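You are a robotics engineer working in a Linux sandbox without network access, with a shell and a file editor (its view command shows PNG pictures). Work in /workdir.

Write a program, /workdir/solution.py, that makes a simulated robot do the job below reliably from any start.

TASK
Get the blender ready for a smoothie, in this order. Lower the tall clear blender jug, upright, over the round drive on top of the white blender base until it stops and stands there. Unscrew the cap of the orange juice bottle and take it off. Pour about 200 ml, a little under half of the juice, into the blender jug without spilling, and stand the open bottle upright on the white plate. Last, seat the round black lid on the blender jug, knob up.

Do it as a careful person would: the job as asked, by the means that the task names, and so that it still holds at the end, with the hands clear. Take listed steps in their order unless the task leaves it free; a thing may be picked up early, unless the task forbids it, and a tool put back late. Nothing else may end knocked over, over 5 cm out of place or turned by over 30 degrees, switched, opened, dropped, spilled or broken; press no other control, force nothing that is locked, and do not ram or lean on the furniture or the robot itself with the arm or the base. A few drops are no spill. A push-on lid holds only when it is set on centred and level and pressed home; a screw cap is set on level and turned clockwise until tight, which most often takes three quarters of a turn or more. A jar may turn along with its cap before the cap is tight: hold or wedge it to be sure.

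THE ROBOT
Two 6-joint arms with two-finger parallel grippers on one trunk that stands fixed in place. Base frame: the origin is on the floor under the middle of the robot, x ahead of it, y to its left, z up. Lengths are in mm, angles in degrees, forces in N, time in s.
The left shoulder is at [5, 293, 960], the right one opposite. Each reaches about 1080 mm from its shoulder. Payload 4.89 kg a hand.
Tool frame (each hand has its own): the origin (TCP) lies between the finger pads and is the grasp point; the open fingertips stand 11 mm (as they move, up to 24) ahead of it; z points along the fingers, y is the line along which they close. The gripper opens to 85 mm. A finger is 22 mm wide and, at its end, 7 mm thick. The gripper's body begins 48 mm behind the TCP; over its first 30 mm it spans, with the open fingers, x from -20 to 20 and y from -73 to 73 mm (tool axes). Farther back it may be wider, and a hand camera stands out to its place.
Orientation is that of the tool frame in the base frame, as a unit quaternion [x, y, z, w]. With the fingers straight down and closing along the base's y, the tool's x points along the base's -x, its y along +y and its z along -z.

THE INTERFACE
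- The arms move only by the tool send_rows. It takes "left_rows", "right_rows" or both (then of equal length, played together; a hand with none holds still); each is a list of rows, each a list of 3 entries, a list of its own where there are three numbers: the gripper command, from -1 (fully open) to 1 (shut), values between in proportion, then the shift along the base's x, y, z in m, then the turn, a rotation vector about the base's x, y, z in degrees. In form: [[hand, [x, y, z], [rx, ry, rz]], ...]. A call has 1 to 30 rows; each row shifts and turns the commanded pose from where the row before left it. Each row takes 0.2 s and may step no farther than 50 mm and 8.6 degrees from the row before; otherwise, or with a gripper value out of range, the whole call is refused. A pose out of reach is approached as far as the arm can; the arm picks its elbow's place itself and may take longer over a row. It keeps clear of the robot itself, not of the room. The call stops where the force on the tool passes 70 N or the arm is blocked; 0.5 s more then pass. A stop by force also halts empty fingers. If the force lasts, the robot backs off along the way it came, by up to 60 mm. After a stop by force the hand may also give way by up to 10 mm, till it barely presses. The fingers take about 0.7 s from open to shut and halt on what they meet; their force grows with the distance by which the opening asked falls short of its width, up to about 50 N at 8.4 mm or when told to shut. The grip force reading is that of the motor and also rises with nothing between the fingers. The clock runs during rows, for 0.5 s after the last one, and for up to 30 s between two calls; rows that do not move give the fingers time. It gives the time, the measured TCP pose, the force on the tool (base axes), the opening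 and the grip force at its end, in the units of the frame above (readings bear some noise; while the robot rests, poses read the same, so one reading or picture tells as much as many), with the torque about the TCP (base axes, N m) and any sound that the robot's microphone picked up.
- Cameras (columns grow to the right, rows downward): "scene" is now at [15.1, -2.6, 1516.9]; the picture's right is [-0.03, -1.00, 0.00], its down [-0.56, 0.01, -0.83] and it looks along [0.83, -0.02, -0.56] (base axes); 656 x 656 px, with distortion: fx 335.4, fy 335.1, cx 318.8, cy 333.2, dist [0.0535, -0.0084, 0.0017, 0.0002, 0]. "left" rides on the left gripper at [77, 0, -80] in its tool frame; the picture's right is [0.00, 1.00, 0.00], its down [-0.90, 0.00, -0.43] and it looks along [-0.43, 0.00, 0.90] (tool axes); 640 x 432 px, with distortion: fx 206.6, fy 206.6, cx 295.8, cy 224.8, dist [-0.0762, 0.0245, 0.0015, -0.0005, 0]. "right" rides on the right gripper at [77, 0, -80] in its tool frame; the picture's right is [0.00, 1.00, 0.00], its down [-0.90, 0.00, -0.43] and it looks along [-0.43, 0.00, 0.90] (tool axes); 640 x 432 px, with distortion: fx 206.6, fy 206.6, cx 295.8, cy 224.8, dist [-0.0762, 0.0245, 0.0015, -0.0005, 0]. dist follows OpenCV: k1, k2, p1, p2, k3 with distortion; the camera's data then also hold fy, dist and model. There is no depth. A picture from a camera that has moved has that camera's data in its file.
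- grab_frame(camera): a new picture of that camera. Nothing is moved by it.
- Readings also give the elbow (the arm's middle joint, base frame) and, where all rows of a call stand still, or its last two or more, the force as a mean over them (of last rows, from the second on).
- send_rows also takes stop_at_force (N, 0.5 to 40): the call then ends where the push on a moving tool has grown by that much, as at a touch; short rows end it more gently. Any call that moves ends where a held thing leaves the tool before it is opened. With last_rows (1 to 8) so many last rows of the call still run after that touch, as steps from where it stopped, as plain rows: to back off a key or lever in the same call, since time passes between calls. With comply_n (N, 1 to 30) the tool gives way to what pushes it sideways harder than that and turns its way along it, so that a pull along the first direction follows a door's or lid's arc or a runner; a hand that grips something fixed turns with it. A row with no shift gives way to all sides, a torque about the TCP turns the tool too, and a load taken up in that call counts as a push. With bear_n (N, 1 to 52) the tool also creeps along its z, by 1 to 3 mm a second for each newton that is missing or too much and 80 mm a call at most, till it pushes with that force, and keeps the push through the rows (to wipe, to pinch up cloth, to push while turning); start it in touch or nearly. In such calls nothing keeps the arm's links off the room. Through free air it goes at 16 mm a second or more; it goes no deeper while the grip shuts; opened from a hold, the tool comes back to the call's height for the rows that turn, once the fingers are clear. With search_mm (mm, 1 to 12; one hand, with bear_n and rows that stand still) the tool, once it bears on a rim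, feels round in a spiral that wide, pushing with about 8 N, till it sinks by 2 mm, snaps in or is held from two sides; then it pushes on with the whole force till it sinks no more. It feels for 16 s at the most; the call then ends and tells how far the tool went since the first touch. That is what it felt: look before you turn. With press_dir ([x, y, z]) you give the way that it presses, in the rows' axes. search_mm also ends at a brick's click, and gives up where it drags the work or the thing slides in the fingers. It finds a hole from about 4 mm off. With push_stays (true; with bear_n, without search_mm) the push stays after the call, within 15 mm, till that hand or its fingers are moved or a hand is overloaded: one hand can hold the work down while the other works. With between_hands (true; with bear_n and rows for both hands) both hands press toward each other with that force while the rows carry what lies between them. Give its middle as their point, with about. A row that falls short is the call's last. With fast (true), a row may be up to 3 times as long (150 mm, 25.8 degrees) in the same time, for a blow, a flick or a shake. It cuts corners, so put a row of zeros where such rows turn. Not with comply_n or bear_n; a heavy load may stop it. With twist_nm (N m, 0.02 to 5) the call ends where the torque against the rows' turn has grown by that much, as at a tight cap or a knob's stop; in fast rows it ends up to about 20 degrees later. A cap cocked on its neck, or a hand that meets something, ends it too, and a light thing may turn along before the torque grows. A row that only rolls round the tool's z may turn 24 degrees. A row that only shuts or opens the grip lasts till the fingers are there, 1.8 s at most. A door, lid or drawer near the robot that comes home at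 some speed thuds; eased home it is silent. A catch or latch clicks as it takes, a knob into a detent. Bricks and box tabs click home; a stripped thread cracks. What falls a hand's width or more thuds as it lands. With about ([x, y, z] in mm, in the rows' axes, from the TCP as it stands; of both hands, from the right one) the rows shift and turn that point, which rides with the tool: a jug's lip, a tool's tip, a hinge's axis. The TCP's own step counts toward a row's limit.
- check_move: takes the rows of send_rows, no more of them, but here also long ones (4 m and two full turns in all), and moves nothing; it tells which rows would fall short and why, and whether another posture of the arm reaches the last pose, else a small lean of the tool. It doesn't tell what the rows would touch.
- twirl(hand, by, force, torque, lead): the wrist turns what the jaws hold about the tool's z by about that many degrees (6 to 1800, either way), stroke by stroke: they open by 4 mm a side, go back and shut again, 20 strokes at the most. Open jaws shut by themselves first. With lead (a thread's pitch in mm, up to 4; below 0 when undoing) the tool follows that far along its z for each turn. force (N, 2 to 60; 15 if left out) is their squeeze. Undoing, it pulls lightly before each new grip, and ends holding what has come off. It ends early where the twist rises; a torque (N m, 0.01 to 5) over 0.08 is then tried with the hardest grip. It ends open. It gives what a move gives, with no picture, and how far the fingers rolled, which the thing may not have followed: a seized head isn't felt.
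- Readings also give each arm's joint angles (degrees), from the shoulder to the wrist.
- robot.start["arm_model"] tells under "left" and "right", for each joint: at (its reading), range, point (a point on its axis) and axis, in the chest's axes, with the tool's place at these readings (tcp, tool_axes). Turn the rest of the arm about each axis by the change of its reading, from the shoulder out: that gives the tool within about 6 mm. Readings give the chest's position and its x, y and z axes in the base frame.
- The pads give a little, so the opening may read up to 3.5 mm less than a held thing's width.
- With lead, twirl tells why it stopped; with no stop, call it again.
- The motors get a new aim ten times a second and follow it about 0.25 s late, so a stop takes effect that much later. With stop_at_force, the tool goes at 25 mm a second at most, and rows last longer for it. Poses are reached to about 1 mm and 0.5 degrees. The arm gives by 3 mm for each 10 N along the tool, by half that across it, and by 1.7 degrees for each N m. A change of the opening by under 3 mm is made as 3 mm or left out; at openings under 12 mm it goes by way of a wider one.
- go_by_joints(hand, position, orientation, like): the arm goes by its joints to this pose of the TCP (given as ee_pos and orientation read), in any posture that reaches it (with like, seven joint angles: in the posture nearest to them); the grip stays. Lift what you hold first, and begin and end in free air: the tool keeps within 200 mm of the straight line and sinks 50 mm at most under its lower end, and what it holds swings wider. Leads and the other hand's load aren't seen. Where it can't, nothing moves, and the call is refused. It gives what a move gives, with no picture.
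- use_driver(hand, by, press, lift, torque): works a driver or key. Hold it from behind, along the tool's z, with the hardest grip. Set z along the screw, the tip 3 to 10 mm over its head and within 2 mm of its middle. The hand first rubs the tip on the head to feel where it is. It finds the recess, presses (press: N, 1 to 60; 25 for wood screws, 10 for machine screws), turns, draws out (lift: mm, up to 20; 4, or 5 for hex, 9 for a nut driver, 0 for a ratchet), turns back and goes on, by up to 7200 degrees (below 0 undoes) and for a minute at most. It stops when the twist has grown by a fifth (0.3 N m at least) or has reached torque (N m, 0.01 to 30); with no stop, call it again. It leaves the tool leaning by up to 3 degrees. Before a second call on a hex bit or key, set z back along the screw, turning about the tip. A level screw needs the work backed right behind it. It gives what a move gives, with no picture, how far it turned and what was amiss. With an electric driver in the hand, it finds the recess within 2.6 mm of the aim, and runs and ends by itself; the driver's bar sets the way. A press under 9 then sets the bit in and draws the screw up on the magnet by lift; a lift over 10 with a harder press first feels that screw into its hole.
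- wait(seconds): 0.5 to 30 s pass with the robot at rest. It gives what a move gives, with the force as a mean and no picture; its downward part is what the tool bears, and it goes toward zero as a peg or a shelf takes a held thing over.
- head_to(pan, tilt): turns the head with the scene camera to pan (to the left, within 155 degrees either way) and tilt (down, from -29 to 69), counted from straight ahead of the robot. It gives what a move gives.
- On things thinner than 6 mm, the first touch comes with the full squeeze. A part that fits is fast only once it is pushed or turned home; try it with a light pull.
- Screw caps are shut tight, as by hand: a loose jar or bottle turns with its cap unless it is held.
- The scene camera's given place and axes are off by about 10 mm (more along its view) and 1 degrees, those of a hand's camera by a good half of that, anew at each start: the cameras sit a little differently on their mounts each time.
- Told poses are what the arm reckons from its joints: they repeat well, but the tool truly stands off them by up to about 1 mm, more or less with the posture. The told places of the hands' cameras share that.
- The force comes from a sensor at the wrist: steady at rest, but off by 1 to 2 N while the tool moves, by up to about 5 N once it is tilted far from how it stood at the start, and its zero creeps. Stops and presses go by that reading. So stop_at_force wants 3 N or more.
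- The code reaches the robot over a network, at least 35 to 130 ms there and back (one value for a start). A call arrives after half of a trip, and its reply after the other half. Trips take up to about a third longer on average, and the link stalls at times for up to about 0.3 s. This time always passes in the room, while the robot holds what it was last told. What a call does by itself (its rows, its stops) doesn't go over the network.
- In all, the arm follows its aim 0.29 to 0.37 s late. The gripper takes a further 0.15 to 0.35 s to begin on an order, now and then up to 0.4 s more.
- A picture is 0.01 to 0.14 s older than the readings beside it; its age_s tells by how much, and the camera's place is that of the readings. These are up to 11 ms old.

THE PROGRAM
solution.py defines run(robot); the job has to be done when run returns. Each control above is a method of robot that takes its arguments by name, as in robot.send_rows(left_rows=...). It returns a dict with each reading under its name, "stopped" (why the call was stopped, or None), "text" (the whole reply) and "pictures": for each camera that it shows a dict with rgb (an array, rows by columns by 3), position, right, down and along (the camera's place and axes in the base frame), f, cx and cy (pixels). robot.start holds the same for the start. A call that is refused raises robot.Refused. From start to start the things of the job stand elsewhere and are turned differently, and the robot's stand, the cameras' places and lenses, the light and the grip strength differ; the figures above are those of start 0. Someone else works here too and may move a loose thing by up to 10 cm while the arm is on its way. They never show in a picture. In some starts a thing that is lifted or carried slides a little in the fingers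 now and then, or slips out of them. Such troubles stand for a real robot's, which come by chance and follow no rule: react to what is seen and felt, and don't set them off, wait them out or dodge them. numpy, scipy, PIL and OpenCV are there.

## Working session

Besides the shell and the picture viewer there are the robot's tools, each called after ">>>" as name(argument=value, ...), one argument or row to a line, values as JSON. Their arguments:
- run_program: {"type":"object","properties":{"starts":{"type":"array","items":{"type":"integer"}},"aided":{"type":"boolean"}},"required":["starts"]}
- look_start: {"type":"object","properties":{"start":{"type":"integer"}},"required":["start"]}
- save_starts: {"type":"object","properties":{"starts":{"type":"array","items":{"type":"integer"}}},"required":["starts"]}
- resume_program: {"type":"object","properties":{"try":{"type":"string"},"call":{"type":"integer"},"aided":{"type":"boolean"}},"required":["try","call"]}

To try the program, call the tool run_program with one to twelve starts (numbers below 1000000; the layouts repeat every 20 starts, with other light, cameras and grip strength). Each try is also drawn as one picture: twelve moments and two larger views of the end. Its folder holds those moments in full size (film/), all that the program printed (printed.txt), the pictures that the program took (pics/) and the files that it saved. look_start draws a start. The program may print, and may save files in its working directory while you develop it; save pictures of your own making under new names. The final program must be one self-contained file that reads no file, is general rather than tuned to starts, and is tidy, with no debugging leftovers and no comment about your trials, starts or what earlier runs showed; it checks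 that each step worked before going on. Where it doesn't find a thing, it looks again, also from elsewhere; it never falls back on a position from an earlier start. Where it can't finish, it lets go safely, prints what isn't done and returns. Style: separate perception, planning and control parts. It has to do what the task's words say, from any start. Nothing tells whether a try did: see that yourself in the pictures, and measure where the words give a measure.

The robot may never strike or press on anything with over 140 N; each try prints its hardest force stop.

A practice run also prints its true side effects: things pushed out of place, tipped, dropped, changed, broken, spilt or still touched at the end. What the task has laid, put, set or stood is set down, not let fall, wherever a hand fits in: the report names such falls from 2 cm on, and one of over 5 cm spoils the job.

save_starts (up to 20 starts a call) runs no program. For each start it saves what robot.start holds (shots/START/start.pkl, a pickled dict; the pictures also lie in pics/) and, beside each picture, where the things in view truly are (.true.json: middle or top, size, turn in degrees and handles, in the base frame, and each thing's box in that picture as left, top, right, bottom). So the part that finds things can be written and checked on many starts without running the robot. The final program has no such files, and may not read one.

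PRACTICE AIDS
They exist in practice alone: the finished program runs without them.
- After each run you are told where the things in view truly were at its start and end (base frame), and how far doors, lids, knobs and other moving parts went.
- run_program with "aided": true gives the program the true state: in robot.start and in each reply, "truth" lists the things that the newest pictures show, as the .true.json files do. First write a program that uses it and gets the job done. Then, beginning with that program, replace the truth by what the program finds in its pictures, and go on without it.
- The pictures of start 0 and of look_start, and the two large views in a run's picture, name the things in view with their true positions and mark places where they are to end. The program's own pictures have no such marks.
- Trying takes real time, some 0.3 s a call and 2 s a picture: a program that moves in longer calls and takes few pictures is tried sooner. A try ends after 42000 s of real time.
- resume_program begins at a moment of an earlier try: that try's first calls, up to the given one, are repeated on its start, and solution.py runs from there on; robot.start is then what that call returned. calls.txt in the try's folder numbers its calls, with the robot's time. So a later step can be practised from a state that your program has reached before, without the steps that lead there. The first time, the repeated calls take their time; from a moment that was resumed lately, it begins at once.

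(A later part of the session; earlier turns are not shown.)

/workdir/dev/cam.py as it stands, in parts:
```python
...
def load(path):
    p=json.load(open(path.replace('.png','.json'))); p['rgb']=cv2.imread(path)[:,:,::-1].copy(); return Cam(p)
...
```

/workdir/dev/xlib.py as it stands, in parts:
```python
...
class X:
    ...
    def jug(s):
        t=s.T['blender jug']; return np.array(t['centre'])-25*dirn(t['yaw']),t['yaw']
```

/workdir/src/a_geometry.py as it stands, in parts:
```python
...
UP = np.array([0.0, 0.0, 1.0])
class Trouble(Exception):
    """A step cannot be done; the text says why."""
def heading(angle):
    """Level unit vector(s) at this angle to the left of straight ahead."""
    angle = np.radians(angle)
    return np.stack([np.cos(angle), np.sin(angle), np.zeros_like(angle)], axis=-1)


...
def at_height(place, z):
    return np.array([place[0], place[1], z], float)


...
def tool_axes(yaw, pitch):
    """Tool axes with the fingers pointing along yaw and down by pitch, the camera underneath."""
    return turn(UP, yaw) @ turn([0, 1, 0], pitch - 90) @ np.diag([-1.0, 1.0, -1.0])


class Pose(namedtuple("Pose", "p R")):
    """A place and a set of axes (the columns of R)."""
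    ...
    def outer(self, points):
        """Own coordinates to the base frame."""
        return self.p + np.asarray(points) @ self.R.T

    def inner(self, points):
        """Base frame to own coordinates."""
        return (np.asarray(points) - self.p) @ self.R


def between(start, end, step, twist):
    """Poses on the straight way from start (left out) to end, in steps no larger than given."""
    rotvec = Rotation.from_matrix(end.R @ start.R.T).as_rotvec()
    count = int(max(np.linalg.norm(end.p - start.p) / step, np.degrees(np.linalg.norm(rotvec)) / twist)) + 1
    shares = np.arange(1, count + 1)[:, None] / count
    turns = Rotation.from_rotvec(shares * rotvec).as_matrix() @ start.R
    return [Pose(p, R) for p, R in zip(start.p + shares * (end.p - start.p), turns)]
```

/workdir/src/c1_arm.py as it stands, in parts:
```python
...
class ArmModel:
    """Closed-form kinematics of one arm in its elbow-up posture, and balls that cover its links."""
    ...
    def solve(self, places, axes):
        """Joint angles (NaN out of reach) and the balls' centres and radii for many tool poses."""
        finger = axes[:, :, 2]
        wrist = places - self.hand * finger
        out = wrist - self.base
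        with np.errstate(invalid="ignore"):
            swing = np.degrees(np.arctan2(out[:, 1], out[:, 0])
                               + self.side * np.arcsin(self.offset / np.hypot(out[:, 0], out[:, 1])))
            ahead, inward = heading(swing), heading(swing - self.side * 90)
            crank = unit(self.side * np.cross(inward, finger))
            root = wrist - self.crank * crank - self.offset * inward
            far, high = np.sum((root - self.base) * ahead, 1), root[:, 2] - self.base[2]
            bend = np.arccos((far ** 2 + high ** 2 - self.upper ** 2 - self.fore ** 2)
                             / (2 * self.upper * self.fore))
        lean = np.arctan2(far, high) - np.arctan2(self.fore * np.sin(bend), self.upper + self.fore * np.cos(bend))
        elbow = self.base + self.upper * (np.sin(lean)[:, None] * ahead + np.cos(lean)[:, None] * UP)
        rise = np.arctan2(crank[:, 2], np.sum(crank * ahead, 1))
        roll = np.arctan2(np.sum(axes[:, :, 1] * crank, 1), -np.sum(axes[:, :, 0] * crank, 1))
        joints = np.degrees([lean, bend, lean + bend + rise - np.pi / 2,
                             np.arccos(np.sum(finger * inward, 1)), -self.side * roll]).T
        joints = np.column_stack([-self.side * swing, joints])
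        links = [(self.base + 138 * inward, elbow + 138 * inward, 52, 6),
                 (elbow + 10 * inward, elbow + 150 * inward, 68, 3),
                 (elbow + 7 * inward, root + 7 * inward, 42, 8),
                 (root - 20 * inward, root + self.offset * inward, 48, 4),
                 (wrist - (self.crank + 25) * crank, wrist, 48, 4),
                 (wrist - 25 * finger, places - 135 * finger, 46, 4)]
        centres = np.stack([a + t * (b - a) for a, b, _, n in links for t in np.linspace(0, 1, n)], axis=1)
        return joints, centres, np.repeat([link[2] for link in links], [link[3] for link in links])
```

View /workdir/view/a.png

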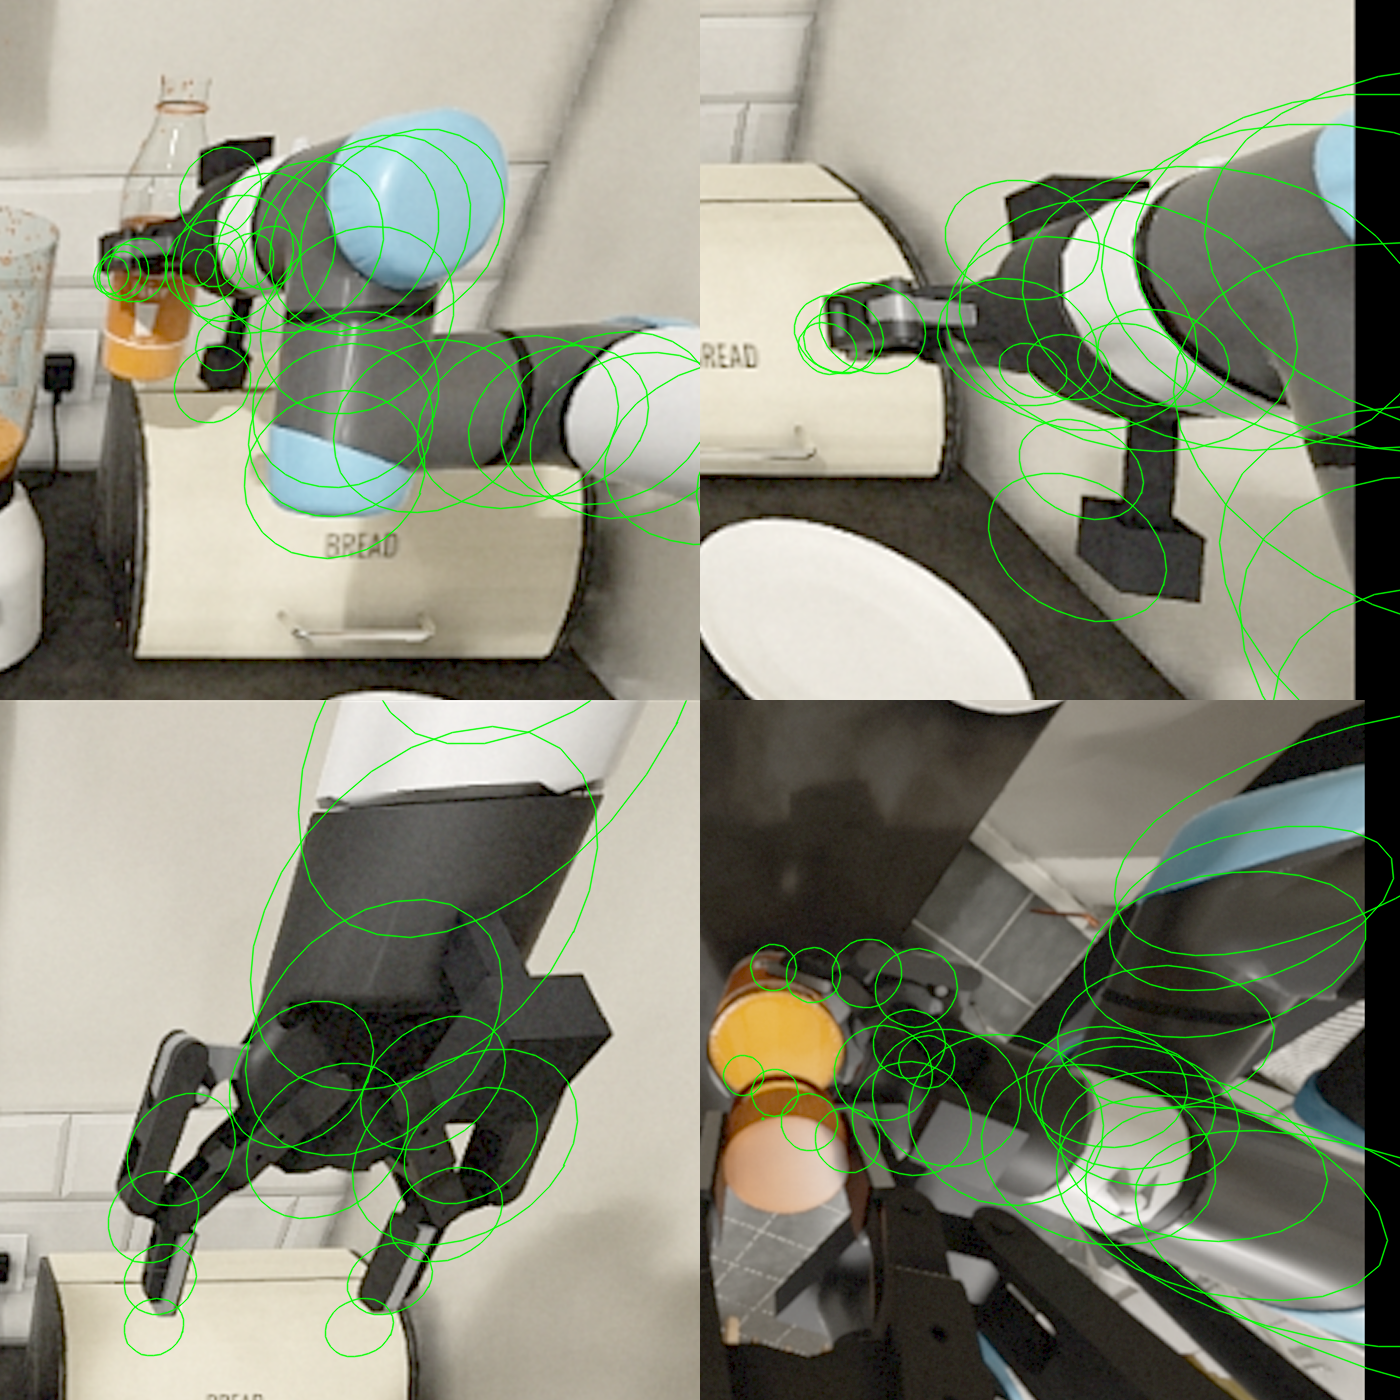

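```bash
cd /workdir; sed -i 's/lean + bend + rise - np.pi \/ 2,/lean + bend + rise,/' src/c1_arm.py
cat > src/a2_shapes.py <<'E'


# The kitchen, from the counter's front corner at the side wall: x into the counter, y from the wall.
COUNTER_Z, COUNTER_THICK, FAR = 930.0, 30.0, 3000.0
FURNITURE = {
    "counter": ([0, -FAR, 0], [FAR, FAR, COUNTER_Z]),
    "side wall": ([-FAR, -FAR, 0], [FAR, 0, FAR]),
    "pinboard": ([-FAR, -FAR, 1230], [0, 20, FAR]),
    "back wall": ([640, -FAR, 0], [FAR, FAR, FAR]),
    "cupboard": ([325, 620, 1510], [FAR, FAR, FAR]),
    "airer": ([-FAR, 400, 0], [-690, 900, 1340]),
    "bread bin": ([250, 0, 0], [FAR, 420, 1130]),
    "sandwich press": ([175, 815, 0], [FAR, FAR, 1050]),
    "beaker": ([35, 1110, 0], [FAR, FAR, 1045]),
    "air fryer": ([60, 1220, 0], [FAR, FAR, 1270]),
}

# The things of the job. Heights count from each thing's foot.
JUG_HEIGHT, JUG_RADIUS, JUG_WALL, JUG_WEIGHT = 205.0, 68.0, 3.0, 7.0
COLLAR_RADIUS, COLLAR_HEIGHT = 50.0, 28.0
HUB_RADIUS, HUB_HEIGHT = 30.0, 33.0
HANDLE = np.array([[70, 178], [95, 178], [112, 165], [112, 125], [112, 90], [95, 75], [70, 66]], float)
BASE_HEIGHT, BASE_RADIUS, DRIVE_RADIUS = 150.0, 78.0, 14.0
BOTTLE_HEIGHT, BOTTLE_RADIUS, NECK_RADIUS = 198.0, 35.0, 17.0
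CAP_TOP, CAP_HEIGHT, CAP_RADIUS = 201.0, 16.0, 20.0
PLATE_RADIUS, PLATE_HEIGHT, PLATE_FLOOR = 99.0, 20.0, 6.0
LID_RADIUS, LID_EDGE, LID_PLUG, LID_HEIGHT, KNOB_RADIUS, KNOB_HEIGHT = 72.0, 19.0, 12.0, 39.0, 25.0, 12.0

Jug = namedtuple("Jug", "foot handle")


def handle_points(jug):
    return jug.foot + HANDLE[:, :1] * heading(jug.handle) + HANDLE[:, 1:] * UP


def fingertip(gap):
    """How far the fingertips stand ahead of the TCP at this opening."""
    return 24.0 - 57.0 * (1 - np.sqrt(1 - ((gap / 2 - 6) / 57.0) ** 2))
E
cat > src/c2_space.py <<'E'


def hand_balls(gap):
    """Balls (x, y, z, radius in the tool frame) that cover a gripper and its camera."""
    balls = [(0, 0, -105, 38), (0, 0, -72, 27), (78, 0, -97, 23), (52, 0, -105, 14), (-42, 0, -105, 30)]
    for side in (1, -1):
        balls += [(0, side * (gap / 2 + 3), fingertip(gap) - 10, 12), (0, side * (gap / 2 + 6), -15, 14),
                  (0, side * (gap / 2 + 16), -42, 17), (0, side * (gap / 4 + 34), -68, 19)]
    return np.array(balls, float)


def ring(centre, radius, count):
    return centre + radius * heading(np.arange(count) * 360.0 / count)


def sized(points, radius):
    points = np.atleast_2d(points)
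    return np.column_stack([points, np.full(len(points), float(radius))])


def jug_balls(jug):
    return np.vstack([sized(ring(jug.foot + 12 * UP, COLLAR_RADIUS - 11, 12), 13),
                      sized(jug.foot + np.outer([65, 105, 145], UP), 65),
                      sized(ring(jug.foot + (JUG_HEIGHT - 12) * UP, JUG_RADIUS - 10, 16), 14),
                      sized(handle_points(jug), 12)])


def bottle_balls(foot):
    return np.vstack([sized(ring(foot + 10 * UP, BOTTLE_RADIUS - 10, 8), 11),
                      sized(foot + np.outer([40, 65, 90, 110, 128], UP), BOTTLE_RADIUS + 1),
                      sized(foot + 152 * UP, 28), sized(foot + np.outer([170, 186], UP), NECK_RADIUS + 2)])


def lid_balls(foot):
    return sized(ring(foot + 12 * UP, LID_RADIUS - 10, 16), 12)


def held(pose, balls):
    """Balls given in the base frame, as they ride with a tool at this pose."""
    return np.column_stack([pose.inner(balls[:, :3]), balls[:, 3]])


def box_distance(points, low, high):
    beyond = np.maximum(np.asarray(low) - points, points - np.asarray(high))
    return np.linalg.norm(np.maximum(beyond, 0), axis=-1) + np.minimum(beyond.max(axis=-1), 0)


def post_distance(points, foot, radius, height):
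    """Signed distance to an upright cylinder."""
    radial = np.linalg.norm(points[..., :2] - foot[:2], axis=-1) - radius
    axial = np.maximum(foot[2] - points[..., 2], points[..., 2] - foot[2] - height)
    return np.hypot(np.maximum(radial, 0), np.maximum(axial, 0)) + np.minimum(np.maximum(radial, axial), 0)


class World:
    """Where the room and the things are believed to be. A thing that is held or not found is None."""

    def __init__(self, room):
        self.room = room
        self.jug = self.base = self.bottle = self.plate = self.lid = self.cap = None

    def posts(self):
        """The standing things as named upright cylinders: foot, radius, height."""
        if self.jug is not None:
            yield "jug", self.jug.foot, COLLAR_RADIUS + 6, 45
            yield "jug", self.jug.foot + 45 * UP, JUG_RADIUS, JUG_HEIGHT - 45
            for reach in (80, 110):
                yield "handle", self.jug.foot + reach * heading(self.jug.handle) + 60 * UP, 12, 126
        if self.base is not None:
            yield "base", self.base, BASE_RADIUS + 22, 115
            yield "base", self.base, BASE_RADIUS - 8, BASE_HEIGHT
        if self.bottle is not None:
            yield "bottle", self.bottle, BOTTLE_RADIUS + 1, 160
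            yield "cap", self.bottle, CAP_RADIUS + 4, CAP_TOP
        if self.plate is not None:
            yield "plate", self.plate, PLATE_RADIUS + 1, PLATE_HEIGHT
        if self.lid is not None:
            yield "lid", self.lid, LID_RADIUS + 2, LID_EDGE + 6
            yield "lid", self.lid, KNOB_RADIUS + 2, LID_HEIGHT
        if self.cap is not None:
            yield "loose cap", self.cap, CAP_RADIUS, CAP_HEIGHT

    def distances(self, points):
        """Name and signed distance of every obstacle, for an array of points."""
        local = self.room.inner(points)
        for name, (low, high) in FURNITURE.items():
            yield name, box_distance(local, low, high)
        for name, foot, radius, height in self.posts():
            yield name, post_distance(points, foot, radius, height)
        yield "trunk", box_distance(points, [-90, -520, 0], [170, 520, 810])
        yield "mast", post_distance(points, np.array([-30.0, 0, 0]), 65, 1620)
E
cat > src/c3_planner.py <<'E'


Leg = namedtuple("Leg", "poses gap load touching", defaults=(None, ()))
Leg.__doc__ = "A way through poses, the opening, the balls of what is held, and what the hand may come close to."


class Planner:
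    """Judges and chooses ways for the hands."""

    AMPLE = 25.0

    def __init__(self, start, world):
        chest = np.array(start["chest position"])
        self.arms = {hand: ArmModel(start["arm_model"][hand], chest) for hand in ("left", "right")}
        self.world = world

    def body(self, hand, poses, gap, load=None):
        """Joint angles, balls' centres and radii, and how many of the balls belong to the arm."""
        places, axes = np.array([pose.p for pose in poses]), np.array([pose.R for pose in poses])
        joints, centres, radii = self.arms[hand].solve(places, axes)
        balls = hand_balls(gap) if load is None else np.vstack([hand_balls(gap), load])
        riding = places[:, None] + np.einsum("nij,kj->nki", axes, balls[:, :3])
        return joints, np.concatenate([centres, riding], axis=1), np.r_[radii, balls[:, 3]], len(radii)

    def margins(self, hand, leg, other=None):
        """Room to spare along a leg, by what limits it: mm to obstacles, and joint play scaled alike."""
        poses = [leg.poses[0]]
        for pose in leg.poses[1:]:
            poses += between(poses[-1], pose, 20, 8)
        joints, centres, radii, links = self.body(hand, poses, leg.gap, leg.load)
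        if np.isnan(joints).any():
            return {"reach": -1000.0}
        limits = self.arms[hand].limits.copy()
        limits[2, 0], limits[4] = 12, (20, 160)
        play = np.minimum(joints - limits[:, 0], limits[:, 1] - joints)
        margins = {"joints": 3 * play.min() if np.abs(np.diff(joints, axis=0)).max(initial=0) < 60 else -500.0}
        for name, distance in self.world.distances(centres):
            gaps = (distance - radii)[:, 1:links if name in leg.touching else None]
            margins[name] = min(margins.get(name, FAR), gaps.min())
        margins["own arm"] = self.ball_gap(centres[:, 18:], radii[18:], centres[:, :3], radii[:3] + 12)
        if other is not None:
            _, theirs, their_radii, their_links = self.body("left" if hand == "right" else "right", *other[:3])
            count = their_links + len(hand_balls(0)) if "load" in leg.touching else None
            margins["other arm"] = self.ball_gap(centres, radii, theirs[:, :count], their_radii[:count])
        return margins

    @staticmethod
    def ball_gap(centres, radii, others, other_radii):
        spans = np.linalg.norm(centres[:, :, None] - others[:, None], axis=-1)
        return np.nanmin(spans - radii[:, None] - other_radii, initial=FAR)

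    def clearance(self, hand, legs, other=None):
        least = FAR
        for leg in legs:
            least = min(least, *self.margins(hand, leg, other).values())
            if least < -50:
                break
        return least

    def choose(self, hand, options, what, other=None, need=0.0):
        """The best of (dislike, legs, plan) options: clearance up to AMPLE counts, less the dislike."""
        best = None
        for dislike, legs, plan in sorted(options, key=lambda option: option[0]):
            if best is not None and self.AMPLE - dislike <= best[0]:
                break
            clearance = self.clearance(hand, legs, other)
            merit = min(clearance, self.AMPLE) - dislike
            if clearance >= need and (best is None or merit > best[0]):
                best = merit, plan
        if best is None:
            raise Trouble(f"there is no clear way {what}")
        return best[1]

    def route(self, hand, start, goal, gap, load=None, other=None):
        """Poses from start to goal that keep clear, by way of raised or drawn-back places if need be."""
        ends = min(self.clearance(hand, [Leg([pose], gap, load)], other) for pose in (start, goal))
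        wanted = min(self.AMPLE, ends - 2)
        best = None
        for way in self.detours(start, goal, load is None):
            clearance = self.clearance(hand, [Leg([start] + way, gap, load)], other)
            if best is None or clearance > best[0] + 1:
                best = clearance, way
            if clearance >= wanted:
                break
        if best[0] < min(wanted, 3.0) or best[0] < -30:
            raise Trouble(f"there is no clear way for the {hand} hand")
        return best[1]

    def detours(self, start, goal, may_tilt):
        """Ways to the goal, shortest first."""
        front = self.world.room.p[0]
        top = max(start.p[2], goal.p[2])
        half = Rotation.from_matrix(goal.R @ start.R.T).as_rotvec() / 2
        midway = Rotation.from_rotvec(half).as_matrix() @ start.R
        ways = []
        for z, x in itertools.product(top + np.array([0, 40, 90, 150, 220]), front + np.array([FAR, 170, 90, 20])):
            first, last = (np.array([min(pose.p[0], x), pose.p[1], z]) for pose in (start, goal))
            middle = (first + last) / 2
            ways += [[Pose(first, start.R), Pose(last, goal.R)], [Pose(first, start.R)], [Pose(last, goal.R)],
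                     [Pose(middle, midway)], [Pose(first, goal.R)], [Pose(last, start.R)]]
            if may_tilt:
                steep = tool_axes(0, 70)
                ways += [[Pose(middle, steep)], [Pose(first, steep), Pose(last, steep)]]

        def length(way):
            places = [start.p] + [pose.p for pose in way] + [goal.p]
            return np.linalg.norm(np.diff(places, axis=0), axis=1).sum() + 10 * len(way)

        return [way + [goal] for way in [[]] + sorted(ways, key=length)]
E
cat > dev/t_survey.py <<'E'
import sys,pickle,time; sys.path.insert(0,'/workdir/dev')
exec(''.join(open('/workdir/src/'+f).read() for f in ['a_geometry.py','a2_shapes.py','c1_arm.py','c2_space.py','c3_planner.py']))
np.set_printoptions(precision=1,suppress=True,linewidth=170)
rooms=pickle.load(open('/workdir/dev/rooms.pkl','rb'))
def world(s):
    a,d,e,T=rooms[s]; w=World(Pose(np.array([d,e,0.]),np.eye(3)))
    f=lambda n:at_height(T[n]['centre'],930)
    w.jug=Jug(f('blender jug')-25*heading(T['blender jug']['yaw']),T['blender jug']['yaw']); w.base=f('blender'); w.bottle=f('lid'); w.plate=f('side plate'); w.lid=f('blender lid')
    st=pickle.load(open(f'/workdir/shots/{s}/start.pkl','rb'))
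    return w,st
def P(p,y,pi): return Pose(np.array(p,float),tool_axes(y,pi))
if __name__=='__main__':
  for s in rooms:
    w,st=world(s); pl=Planner(st,w); f=w.room.p[0]
    Ls=[P(st['left_ee_pos'],0,90),P((f+110,220,1350),0,45),P((f+50,330,1230),0,85),P((f+110,300,1230),-60,65),P((f+60,100,1250),0,80),P((f+80,150,1250),60,70),P((f+170,30,1250),-15,60),P((f+20,330,1330),0,85)]
    Rs=[P(st['right_ee_pos'],0,90),P((f+130,-220,1350),0,45),P((f+30,-260,1230),0,85),P((f+80,-200,1250),50,70),P((f+60,-100,1250),0,80),P((f+90,-200,1250),-60,70),P((f+170,-100,1250),20,55)]
    for h,S,o in(('left',Ls,Rs[0]),('right',Rs,Ls[-1])):
        t=time.time(); m=pl.margins(h,Leg(S,85),Leg([o],85)); print(s,h,{k:int(v) for k,v in m.items() if v<30},round(time.time()-t,3))
E
python3 dev/t_survey.py
```

```text
0 left {} 0.023
0 right {} 0.011
1 left {} 0.015
1 right {} 0.011
2 left {} 0.014
2 right {} 0.01
3 left {} 0.014
3 right {} 0.011
4 left {} 0.015
4 right {} 0.011
5 left {} 0.014
5 right {} 0.011
6 left {} 0.018
6 right {} 0.01
7 left {} 0.014
7 right {} 0.011
8 left {} 0.016
8 right {} 0.009
9 left {} 0.015
9 right {} 0.011
11 left {} 0.013
11 right {} 0.01
12 left {} 0.013
12 right {} 0.01
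13 left {} 0.015
13 right {} 0.012
14 left {} 0.016
14 right {} 0.011
15 left {} 0.014
15 right {} 0.01
16 left {} 0.016
16 right {} 0.012
17 left {} 0.015
17 right {} 0.014
18 left {} 0.017
18 right {} 0.012
19 left {} 0.015
19 right {} 0.011
```

```bash
cd /workdir && ls -la . src dev runs && wc -l src/* && cat src/a_geometry.py src/a2_shapes.py
```

```text
.:
total 40
drwxr-xr-x  9 agent agent 4096 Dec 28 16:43 .
drwxr-xr-x 22 root  root  4096 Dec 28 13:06 ..
drwxr-xr-x  2 agent agent 4096 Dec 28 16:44 dev
drwxr-xr-x  2 agent agent 4096 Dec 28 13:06 pics
drwxr-xr-x  8 agent agent 4096 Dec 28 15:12 runs
drwxr-xr-x 21 agent agent 4096 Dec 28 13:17 shots
-rw-r--r--  1 agent agent 3971 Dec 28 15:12 solution.py
drwxr-xr-x  2 agent agent 4096 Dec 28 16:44 src
drwxr-xr-x  3 agent agent 4096 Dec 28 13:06 start0
drwxr-xr-x  2 agent agent 4096 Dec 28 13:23 view

dev:
total 84
drwxr-xr-x 2 agent agent  4096 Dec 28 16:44 .
drwxr-xr-x 9 agent agent  4096 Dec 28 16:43 ..
-rw-r--r-- 1 agent agent  1343 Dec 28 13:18 cam.py
-rw-r--r-- 1 agent agent   884 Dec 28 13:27 e1.py
-rw-r--r-- 1 agent agent  1642 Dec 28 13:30 e2.py
-rw-r--r-- 1 agent agent  1376 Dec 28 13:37 e3.py
-rw-r--r-- 1 agent agent  1504 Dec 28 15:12 e4.py
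-rw-r--r-- 1 agent agent  2164 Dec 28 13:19 kin.py
-rw-r--r-- 1 agent agent   660 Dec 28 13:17 list.py
-rw-r--r-- 1 agent agent   605 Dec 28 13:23 mont.py
-rw-r--r-- 1 agent agent   923 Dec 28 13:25 ov.py
-rw-r--r-- 1 agent agent  1665 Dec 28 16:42 room.py
-rw-r--r-- 1 agent agent 23933 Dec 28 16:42 rooms.pkl
-rw-r--r-- 1 agent agent  2046 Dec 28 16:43 t_arm.py
-rw-r--r-- 1 agent agent  1440 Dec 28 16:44 t_survey.py
-rw-r--r-- 1 agent agent  2467 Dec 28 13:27 xlib.py

runs:
total 32
drwxr-xr-x 8 agent agent 4096 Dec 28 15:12 .
drwxr-xr-x 9 agent agent 4096 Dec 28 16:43 ..
drwxr-xr-x 4 agent agent 4096 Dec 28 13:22 002_start1
drwxr-xr-x 4 agent agent 4096 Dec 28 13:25 003_start1
drwxr-xr-x 4 agent agent 4096 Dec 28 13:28 004_start1
drwxr-xr-x 4 agent agent 4096 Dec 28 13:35 005_start1
drwxr-xr-x 4 agent agent 4096 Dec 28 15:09 006_start1
drwxr-xr-x 4 agent agent 4096 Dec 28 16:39 007_start1

src:
total 32
drwxr-xr-x 2 agent agent 4096 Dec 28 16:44 .
drwxr-xr-x 9 agent agent 4096 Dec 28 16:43 ..
-rw-r--r-- 1 agent agent 1656 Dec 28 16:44 a2_shapes.py
-rw-r--r-- 1 agent agent 2804 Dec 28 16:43 a_geometry.py
-rw-r--r-- 1 agent agent 3121 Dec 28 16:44 c1_arm.py
-rw-r--r-- 1 agent agent 4089 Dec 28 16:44 c2_space.py
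-rw-r--r-- 1 agent agent 5603 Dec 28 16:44 c3_planner.py
   38 src/a2_shapes.py
   83 src/a_geometry.py
   52 src/c1_arm.py
   91 src/c2_space.py
  109 src/c3_planner.py
  373 total
"""Get the blender ready: jug on the base, cap off, 200 ml of juice in, bottle on the plate, lid on.

The left hand handles the jug, the cap and the lid; the right hand holds and pours the bottle.
The file has five parts: shapes and geometry, perception, planning, control, and the job itself.
Lengths are in mm, angles in degrees, forces in N and volumes in ml; places are in the base frame.
"""
import itertools
from collections import namedtuple

import cv2
import numpy as np
from scipy import ndimage, optimize
from scipy.spatial.transform import Rotation

# ======================================================================================
# Shapes and geometry
# ======================================================================================

UP = np.array([0.0, 0.0, 1.0])


class Trouble(Exception):
    """A step cannot be done; the text says why."""


def heading(angle):
    """Level unit vector(s) at this angle to the left of straight ahead."""
    angle = np.radians(angle)
    return np.stack([np.cos(angle), np.sin(angle), np.zeros_like(angle)], axis=-1)


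def bearing(vector):
    return float(np.degrees(np.arctan2(vector[1], vector[0])))


def wrap(angle):
    return (angle + 180.0) % 360.0 - 180.0


def unit(vectors):
    return vectors / np.linalg.norm(vectors, axis=-1, keepdims=True)


def at_height(place, z):
    return np.array([place[0], place[1], z], float)


def apart(a, b):
    """Level distance between two places."""
    return float(np.hypot(a[0] - b[0], a[1] - b[1]))


def turn(axis, angle):
    return Rotation.from_rotvec(np.radians(angle) * unit(np.asarray(axis, float))).as_matrix()


def tool_axes(yaw, pitch):
    """Tool axes with the fingers pointing along yaw and down by pitch, the camera underneath."""
    return turn(UP, yaw) @ turn([0, 1, 0], pitch - 90) @ np.diag([-1.0, 1.0, -1.0])


class Pose(namedtuple("Pose", "p R")):
    """A place and a set of axes (the columns of R)."""

    def moved(self, shift):
        return Pose(self.p + shift, self.R)

    def outer(self, points):
        """Own coordinates to the base frame."""
        return self.p + np.asarray(points) @ self.R.T

    def inner(self, points):
        """Base frame to own coordinates."""
        return (np.asarray(points) - self.p) @ self.R


def between(start, end, step, twist):
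    """Poses on the straight way from start (left out) to end, in steps no larger than given."""
    rotvec = Rotation.from_matrix(end.R @ start.R.T).as_rotvec()
    count = int(max(np.linalg.norm(end.p - start.p) / step, np.degrees(np.linalg.norm(rotvec)) / twist)) + 1
    shares = np.arange(1, count + 1)[:, None] / count
    turns = Rotation.from_rotvec(shares * rotvec).as_matrix() @ start.R
    return [Pose(p, R) for p, R in zip(start.p + shares * (end.p - start.p), turns)]


# The kitchen, from the counter's front corner at the side wall: x into the counter, y from the wall.
COUNTER_Z, COUNTER_THICK, FAR = 930.0, 30.0, 3000.0
FURNITURE = {
    "counter": ([0, -FAR, 0], [FAR, FAR, COUNTER_Z]),
    "side wall": ([-FAR, -FAR, 0], [FAR, 0, FAR]),
    "pinboard": ([-FAR, -FAR, 1230], [0, 20, FAR]),
    "back wall": ([640, -FAR, 0], [FAR, FAR, FAR]),
    "cupboard": ([325, 620, 1510], [FAR, FAR, FAR]),
    "airer": ([-FAR, 400, 0], [-690, 900, 1340]),
    "bread bin": ([250, 0, 0], [FAR, 420, 1130]),
    "sandwich press": ([175, 815, 0], [FAR, FAR, 1050]),
    "beaker": ([35, 1110, 0], [FAR, FAR, 1045]),
    "air fryer": ([60, 1220, 0], [FAR, FAR, 1270]),
}

# The things of the job. Heights count from each thing's foot.
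JUG_HEIGHT, JUG_RADIUS, JUG_WALL, JUG_WEIGHT = 205.0, 68.0, 3.0, 7.0
COLLAR_RADIUS, COLLAR_HEIGHT = 50.0, 28.0
HUB_RADIUS, HUB_HEIGHT = 30.0, 33.0
HANDLE = np.array([[70, 178], [95, 178], [112, 165], [112, 125], [112, 90], [95, 75], [70, 66]], float)
BASE_HEIGHT, BASE_RADIUS, DRIVE_RADIUS = 150.0, 78.0, 14.0
BOTTLE_HEIGHT, BOTTLE_RADIUS, NECK_RADIUS = 198.0, 35.0, 17.0
CAP_TOP, CAP_HEIGHT, CAP_RADIUS = 201.0, 16.0, 20.0
PLATE_RADIUS, PLATE_HEIGHT, PLATE_FLOOR = 99.0, 20.0, 6.0
LID_RADIUS, LID_EDGE, LID_PLUG, LID_HEIGHT, KNOB_RADIUS, KNOB_HEIGHT = 72.0, 19.0, 12.0, 39.0, 25.0, 12.0

Jug = namedtuple("Jug", "foot handle")


def handle_points(jug):
    return jug.foot + HANDLE[:, :1] * heading(jug.handle) + HANDLE[:, 1:] * UP


def fingertip(gap):
    """How far the fingertips stand ahead of the TCP at this opening."""
    return 24.0 - 57.0 * (1 - np.sqrt(1 - ((gap / 2 - 6) / 57.0) ** 2))
```

```bash
cd /workdir && cat src/c1_arm.py src/c2_space.py src/c3_planner.py
```

```text
# ======================================================================================
# Planning
# ======================================================================================

class ArmModel:
    """Closed-form kinematics of one arm in its elbow-up posture, and balls that cover its links."""

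    def __init__(self, model, chest):
        real = [0, 1, 3, 4, 5, 6]
        point = np.array(model["point"])[real] + chest
        axis = np.array(model["axis"])[real]
        self.limits = np.array(model["range"])[real]
        self.base = point[0]
        self.side = np.sign(self.base[1])
        inward = -self.side * axis[1]
        self.upper = np.linalg.norm(np.cross(point[2] - point[1], inward))
        self.fore = np.linalg.norm(np.cross(point[3] - point[2], inward))
        self.offset = (point[4] - self.base) @ inward
        self.crank = abs((point[5] - point[4]) @ axis[4])
        self.hand = (np.array(model["tcp"]) + chest - point[4]) @ np.array(model["tool_axes"][2])

    def solve(self, places, axes):
        """Joint angles (NaN out of reach) and the balls' centres and radii for many tool poses."""
        finger = axes[:, :, 2]
        wrist = places - self.hand * finger
        out = wrist - self.base
        with np.errstate(invalid="ignore"):
            swing = np.degrees(np.arctan2(out[:, 1], out[:, 0])
                               + self.side * np.arcsin(self.offset / np.hypot(out[:, 0], out[:, 1])))
            ahead, inward = heading(swing), heading(swing - self.side * 90)
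            crank = unit(self.side * np.cross(inward, finger))
            root = wrist - self.crank * crank - self.offset * inward
            far, high = np.sum((root - self.base) * ahead, 1), root[:, 2] - self.base[2]
            bend = np.arccos((far ** 2 + high ** 2 - self.upper ** 2 - self.fore ** 2)
                             / (2 * self.upper * self.fore))
        lean = np.arctan2(far, high) - np.arctan2(self.fore * np.sin(bend), self.upper + self.fore * np.cos(bend))
        elbow = self.base + self.upper * (np.sin(lean)[:, None] * ahead + np.cos(lean)[:, None] * UP)
        rise = np.arctan2(crank[:, 2], np.sum(crank * ahead, 1))
        roll = np.arctan2(np.sum(axes[:, :, 1] * crank, 1), -np.sum(axes[:, :, 0] * crank, 1))
        joints = np.degrees([lean, bend, lean + bend + rise,
                             np.arccos(np.sum(finger * inward, 1)), -self.side * roll]).T
        joints = np.column_stack([-self.side * swing, joints])
        links = [(self.base + 138 * inward, elbow + 138 * inward, 52, 6),
                 (elbow + 10 * inward, elbow + 150 * inward, 68, 3),
                 (elbow + 7 * inward, root + 7 * inward, 42, 8),
                 (root - 20 * inward, root + self.offset * inward, 48, 4),
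                 (wrist - (self.crank + 25) * crank, wrist, 48, 4),
                 (wrist - 25 * finger, places - 135 * finger, 46, 4)]
        centres = np.stack([a + t * (b - a) for a, b, _, n in links for t in np.linspace(0, 1, n)], axis=1)
        return joints, centres, np.repeat([link[2] for link in links], [link[3] for link in links])


def hand_balls(gap):
    """Balls (x, y, z, radius in the tool frame) that cover a gripper and its camera."""
    balls = [(0, 0, -105, 38), (0, 0, -72, 27), (78, 0, -97, 23), (52, 0, -105, 14), (-42, 0, -105, 30)]
    for side in (1, -1):
        balls += [(0, side * (gap / 2 + 3), fingertip(gap) - 10, 12), (0, side * (gap / 2 + 6), -15, 14),
                  (0, side * (gap / 2 + 16), -42, 17), (0, side * (gap / 4 + 34), -68, 19)]
    return np.array(balls, float)


def ring(centre, radius, count):
    return centre + radius * heading(np.arange(count) * 360.0 / count)


def sized(points, radius):
    points = np.atleast_2d(points)
    return np.column_stack([points, np.full(len(points), float(radius))])


def jug_balls(jug):
    return np.vstack([sized(ring(jug.foot + 12 * UP, COLLAR_RADIUS - 11, 12), 13),
                      sized(jug.foot + np.outer([65, 105, 145], UP), 65),
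                      sized(ring(jug.foot + (JUG_HEIGHT - 12) * UP, JUG_RADIUS - 10, 16), 14),
                      sized(handle_points(jug), 12)])


def bottle_balls(foot):
    return np.vstack([sized(ring(foot + 10 * UP, BOTTLE_RADIUS - 10, 8), 11),
                      sized(foot + np.outer([40, 65, 90, 110, 128], UP), BOTTLE_RADIUS + 1),
                      sized(foot + 152 * UP, 28), sized(foot + np.outer([170, 186], UP), NECK_RADIUS + 2)])


def lid_balls(foot):
    return sized(ring(foot + 12 * UP, LID_RADIUS - 10, 16), 12)


def held(pose, balls):
    """Balls given in the base frame, as they ride with a tool at this pose."""
    return np.column_stack([pose.inner(balls[:, :3]), balls[:, 3]])


def box_distance(points, low, high):
    beyond = np.maximum(np.asarray(low) - points, points - np.asarray(high))
    return np.linalg.norm(np.maximum(beyond, 0), axis=-1) + np.minimum(beyond.max(axis=-1), 0)


def post_distance(points, foot, radius, height):
    """Signed distance to an upright cylinder."""
    radial = np.linalg.norm(points[..., :2] - foot[:2], axis=-1) - radius
    axial = np.maximum(foot[2] - points[..., 2], points[..., 2] - foot[2] - height)
    return np.hypot(np.maximum(radial, 0), np.maximum(axial, 0)) + np.minimum(np.maximum(radial, axial), 0)


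class World:
    """Where the room and the things are believed to be. A thing that is held or not found is None."""

    def __init__(self, room):
        self.room = room
        self.jug = self.base = self.bottle = self.plate = self.lid = self.cap = None

    def posts(self):
        """The standing things as named upright cylinders: foot, radius, height."""
        if self.jug is not None:
            yield "jug", self.jug.foot, COLLAR_RADIUS + 6, 45
            yield "jug", self.jug.foot + 45 * UP, JUG_RADIUS, JUG_HEIGHT - 45
            for reach in (80, 110):
                yield "handle", self.jug.foot + reach * heading(self.jug.handle) + 60 * UP, 12, 126
        if self.base is not None:
            yield "base", self.base, BASE_RADIUS + 22, 115
            yield "base", self.base, BASE_RADIUS - 8, BASE_HEIGHT
        if self.bottle is not None:
            yield "bottle", self.bottle, BOTTLE_RADIUS + 1, 160
            yield "cap", self.bottle, CAP_RADIUS + 4, CAP_TOP
        if self.plate is not None:
            yield "plate", self.plate, PLATE_RADIUS + 1, PLATE_HEIGHT
        if self.lid is not None:
            yield "lid", self.lid, LID_RADIUS + 2, LID_EDGE + 6
            yield "lid", self.lid, KNOB_RADIUS + 2, LID_HEIGHT
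        if self.cap is not None:
            yield "loose cap", self.cap, CAP_RADIUS, CAP_HEIGHT

    def distances(self, points):
        """Name and signed distance of every obstacle, for an array of points."""
        local = self.room.inner(points)
        for name, (low, high) in FURNITURE.items():
            yield name, box_distance(local, low, high)
        for name, foot, radius, height in self.posts():
            yield name, post_distance(points, foot, radius, height)
        yield "trunk", box_distance(points, [-90, -520, 0], [170, 520, 810])
        yield "mast", post_distance(points, np.array([-30.0, 0, 0]), 65, 1620)


Leg = namedtuple("Leg", "poses gap load touching", defaults=(None, ()))
Leg.__doc__ = "A way through poses, the opening, the balls of what is held, and what the hand may come close to."


class Planner:
    """Judges and chooses ways for the hands."""

    AMPLE = 25.0

    def __init__(self, start, world):
        chest = np.array(start["chest position"])
        self.arms = {hand: ArmModel(start["arm_model"][hand], chest) for hand in ("left", "right")}
        self.world = world

    def body(self, hand, poses, gap, load=None):
        """Joint angles, balls' centres and radii, and how many of the balls belong to the arm."""
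        places, axes = np.array([pose.p for pose in poses]), np.array([pose.R for pose in poses])
        joints, centres, radii = self.arms[hand].solve(places, axes)
        balls = hand_balls(gap) if load is None else np.vstack([hand_balls(gap), load])
        riding = places[:, None] + np.einsum("nij,kj->nki", axes, balls[:, :3])
        return joints, np.concatenate([centres, riding], axis=1), np.r_[radii, balls[:, 3]], len(radii)

    def margins(self, hand, leg, other=None):
        """Room to spare along a leg, by what limits it: mm to obstacles, and joint play scaled alike."""
        poses = [leg.poses[0]]
        for pose in leg.poses[1:]:
            poses += between(poses[-1], pose, 20, 8)
        joints, centres, radii, links = self.body(hand, poses, leg.gap, leg.load)
        if np.isnan(joints).any():
            return {"reach": -1000.0}
        limits = self.arms[hand].limits.copy()
        limits[2, 0], limits[4] = 12, (20, 160)
        play = np.minimum(joints - limits[:, 0], limits[:, 1] - joints)
        margins = {"joints": 3 * play.min() if np.abs(np.diff(joints, axis=0)).max(initial=0) < 60 else -500.0}
        for name, distance in self.world.distances(centres):
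            gaps = (distance - radii)[:, 1:links if name in leg.touching else None]
            margins[name] = min(margins.get(name, FAR), gaps.min())
        margins["own arm"] = self.ball_gap(centres[:, 18:], radii[18:], centres[:, :3], radii[:3] + 12)
        if other is not None:
            _, theirs, their_radii, their_links = self.body("left" if hand == "right" else "right", *other[:3])
            count = their_links + len(hand_balls(0)) if "load" in leg.touching else None
            margins["other arm"] = self.ball_gap(centres, radii, theirs[:, :count], their_radii[:count])
        return margins

    @staticmethod
    def ball_gap(centres, radii, others, other_radii):
        spans = np.linalg.norm(centres[:, :, None] - others[:, None], axis=-1)
        return np.nanmin(spans - radii[:, None] - other_radii, initial=FAR)

    def clearance(self, hand, legs, other=None):
        least = FAR
        for leg in legs:
            least = min(least, *self.margins(hand, leg, other).values())
            if least < -50:
                break
        return least

    def choose(self, hand, options, what, other=None, need=0.0):
        """The best of (dislike, legs, plan) options: clearance up to AMPLE counts, less the dislike."""
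        best = None
        for dislike, legs, plan in sorted(options, key=lambda option: option[0]):
            if best is not None and self.AMPLE - dislike <= best[0]:
                break
            clearance = self.clearance(hand, legs, other)
            merit = min(clearance, self.AMPLE) - dislike
            if clearance >= need and (best is None or merit > best[0]):
                best = merit, plan
        if best is None:
            raise Trouble(f"there is no clear way {what}")
        return best[1]

    def route(self, hand, start, goal, gap, load=None, other=None):
        """Poses from start to goal that keep clear, by way of raised or drawn-back places if need be."""
        ends = min(self.clearance(hand, [Leg([pose], gap, load)], other) for pose in (start, goal))
        wanted = min(self.AMPLE, ends - 2)
        best = None
        for way in self.detours(start, goal, load is None):
            clearance = self.clearance(hand, [Leg([start] + way, gap, load)], other)
            if best is None or clearance > best[0] + 1:
                best = clearance, way
            if clearance >= wanted:
                break
        if best[0] < min(wanted, 3.0) or best[0] < -30:
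            raise Trouble(f"there is no clear way for the {hand} hand")
        return best[1]

    def detours(self, start, goal, may_tilt):
        """Ways to the goal, shortest first."""
        front = self.world.room.p[0]
        top = max(start.p[2], goal.p[2])
        half = Rotation.from_matrix(goal.R @ start.R.T).as_rotvec() / 2
        midway = Rotation.from_rotvec(half).as_matrix() @ start.R
        ways = []
        for z, x in itertools.product(top + np.array([0, 40, 90, 150, 220]), front + np.array([FAR, 170, 90, 20])):
            first, last = (np.array([min(pose.p[0], x), pose.p[1], z]) for pose in (start, goal))
            middle = (first + last) / 2
            ways += [[Pose(first, start.R), Pose(last, goal.R)], [Pose(first, start.R)], [Pose(last, goal.R)],
                     [Pose(middle, midway)], [Pose(first, goal.R)], [Pose(last, start.R)]]
            if may_tilt:
                steep = tool_axes(0, 70)
                ways += [[Pose(middle, steep)], [Pose(first, steep), Pose(last, steep)]]

        def length(way):
            places = [start.p] + [pose.p for pose in way] + [goal.p]
            return np.linalg.norm(np.diff(places, axis=0), axis=1).sum() + 10 * len(way)

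        return [way + [goal] for way in [[]] + sorted(ways, key=length)]
```

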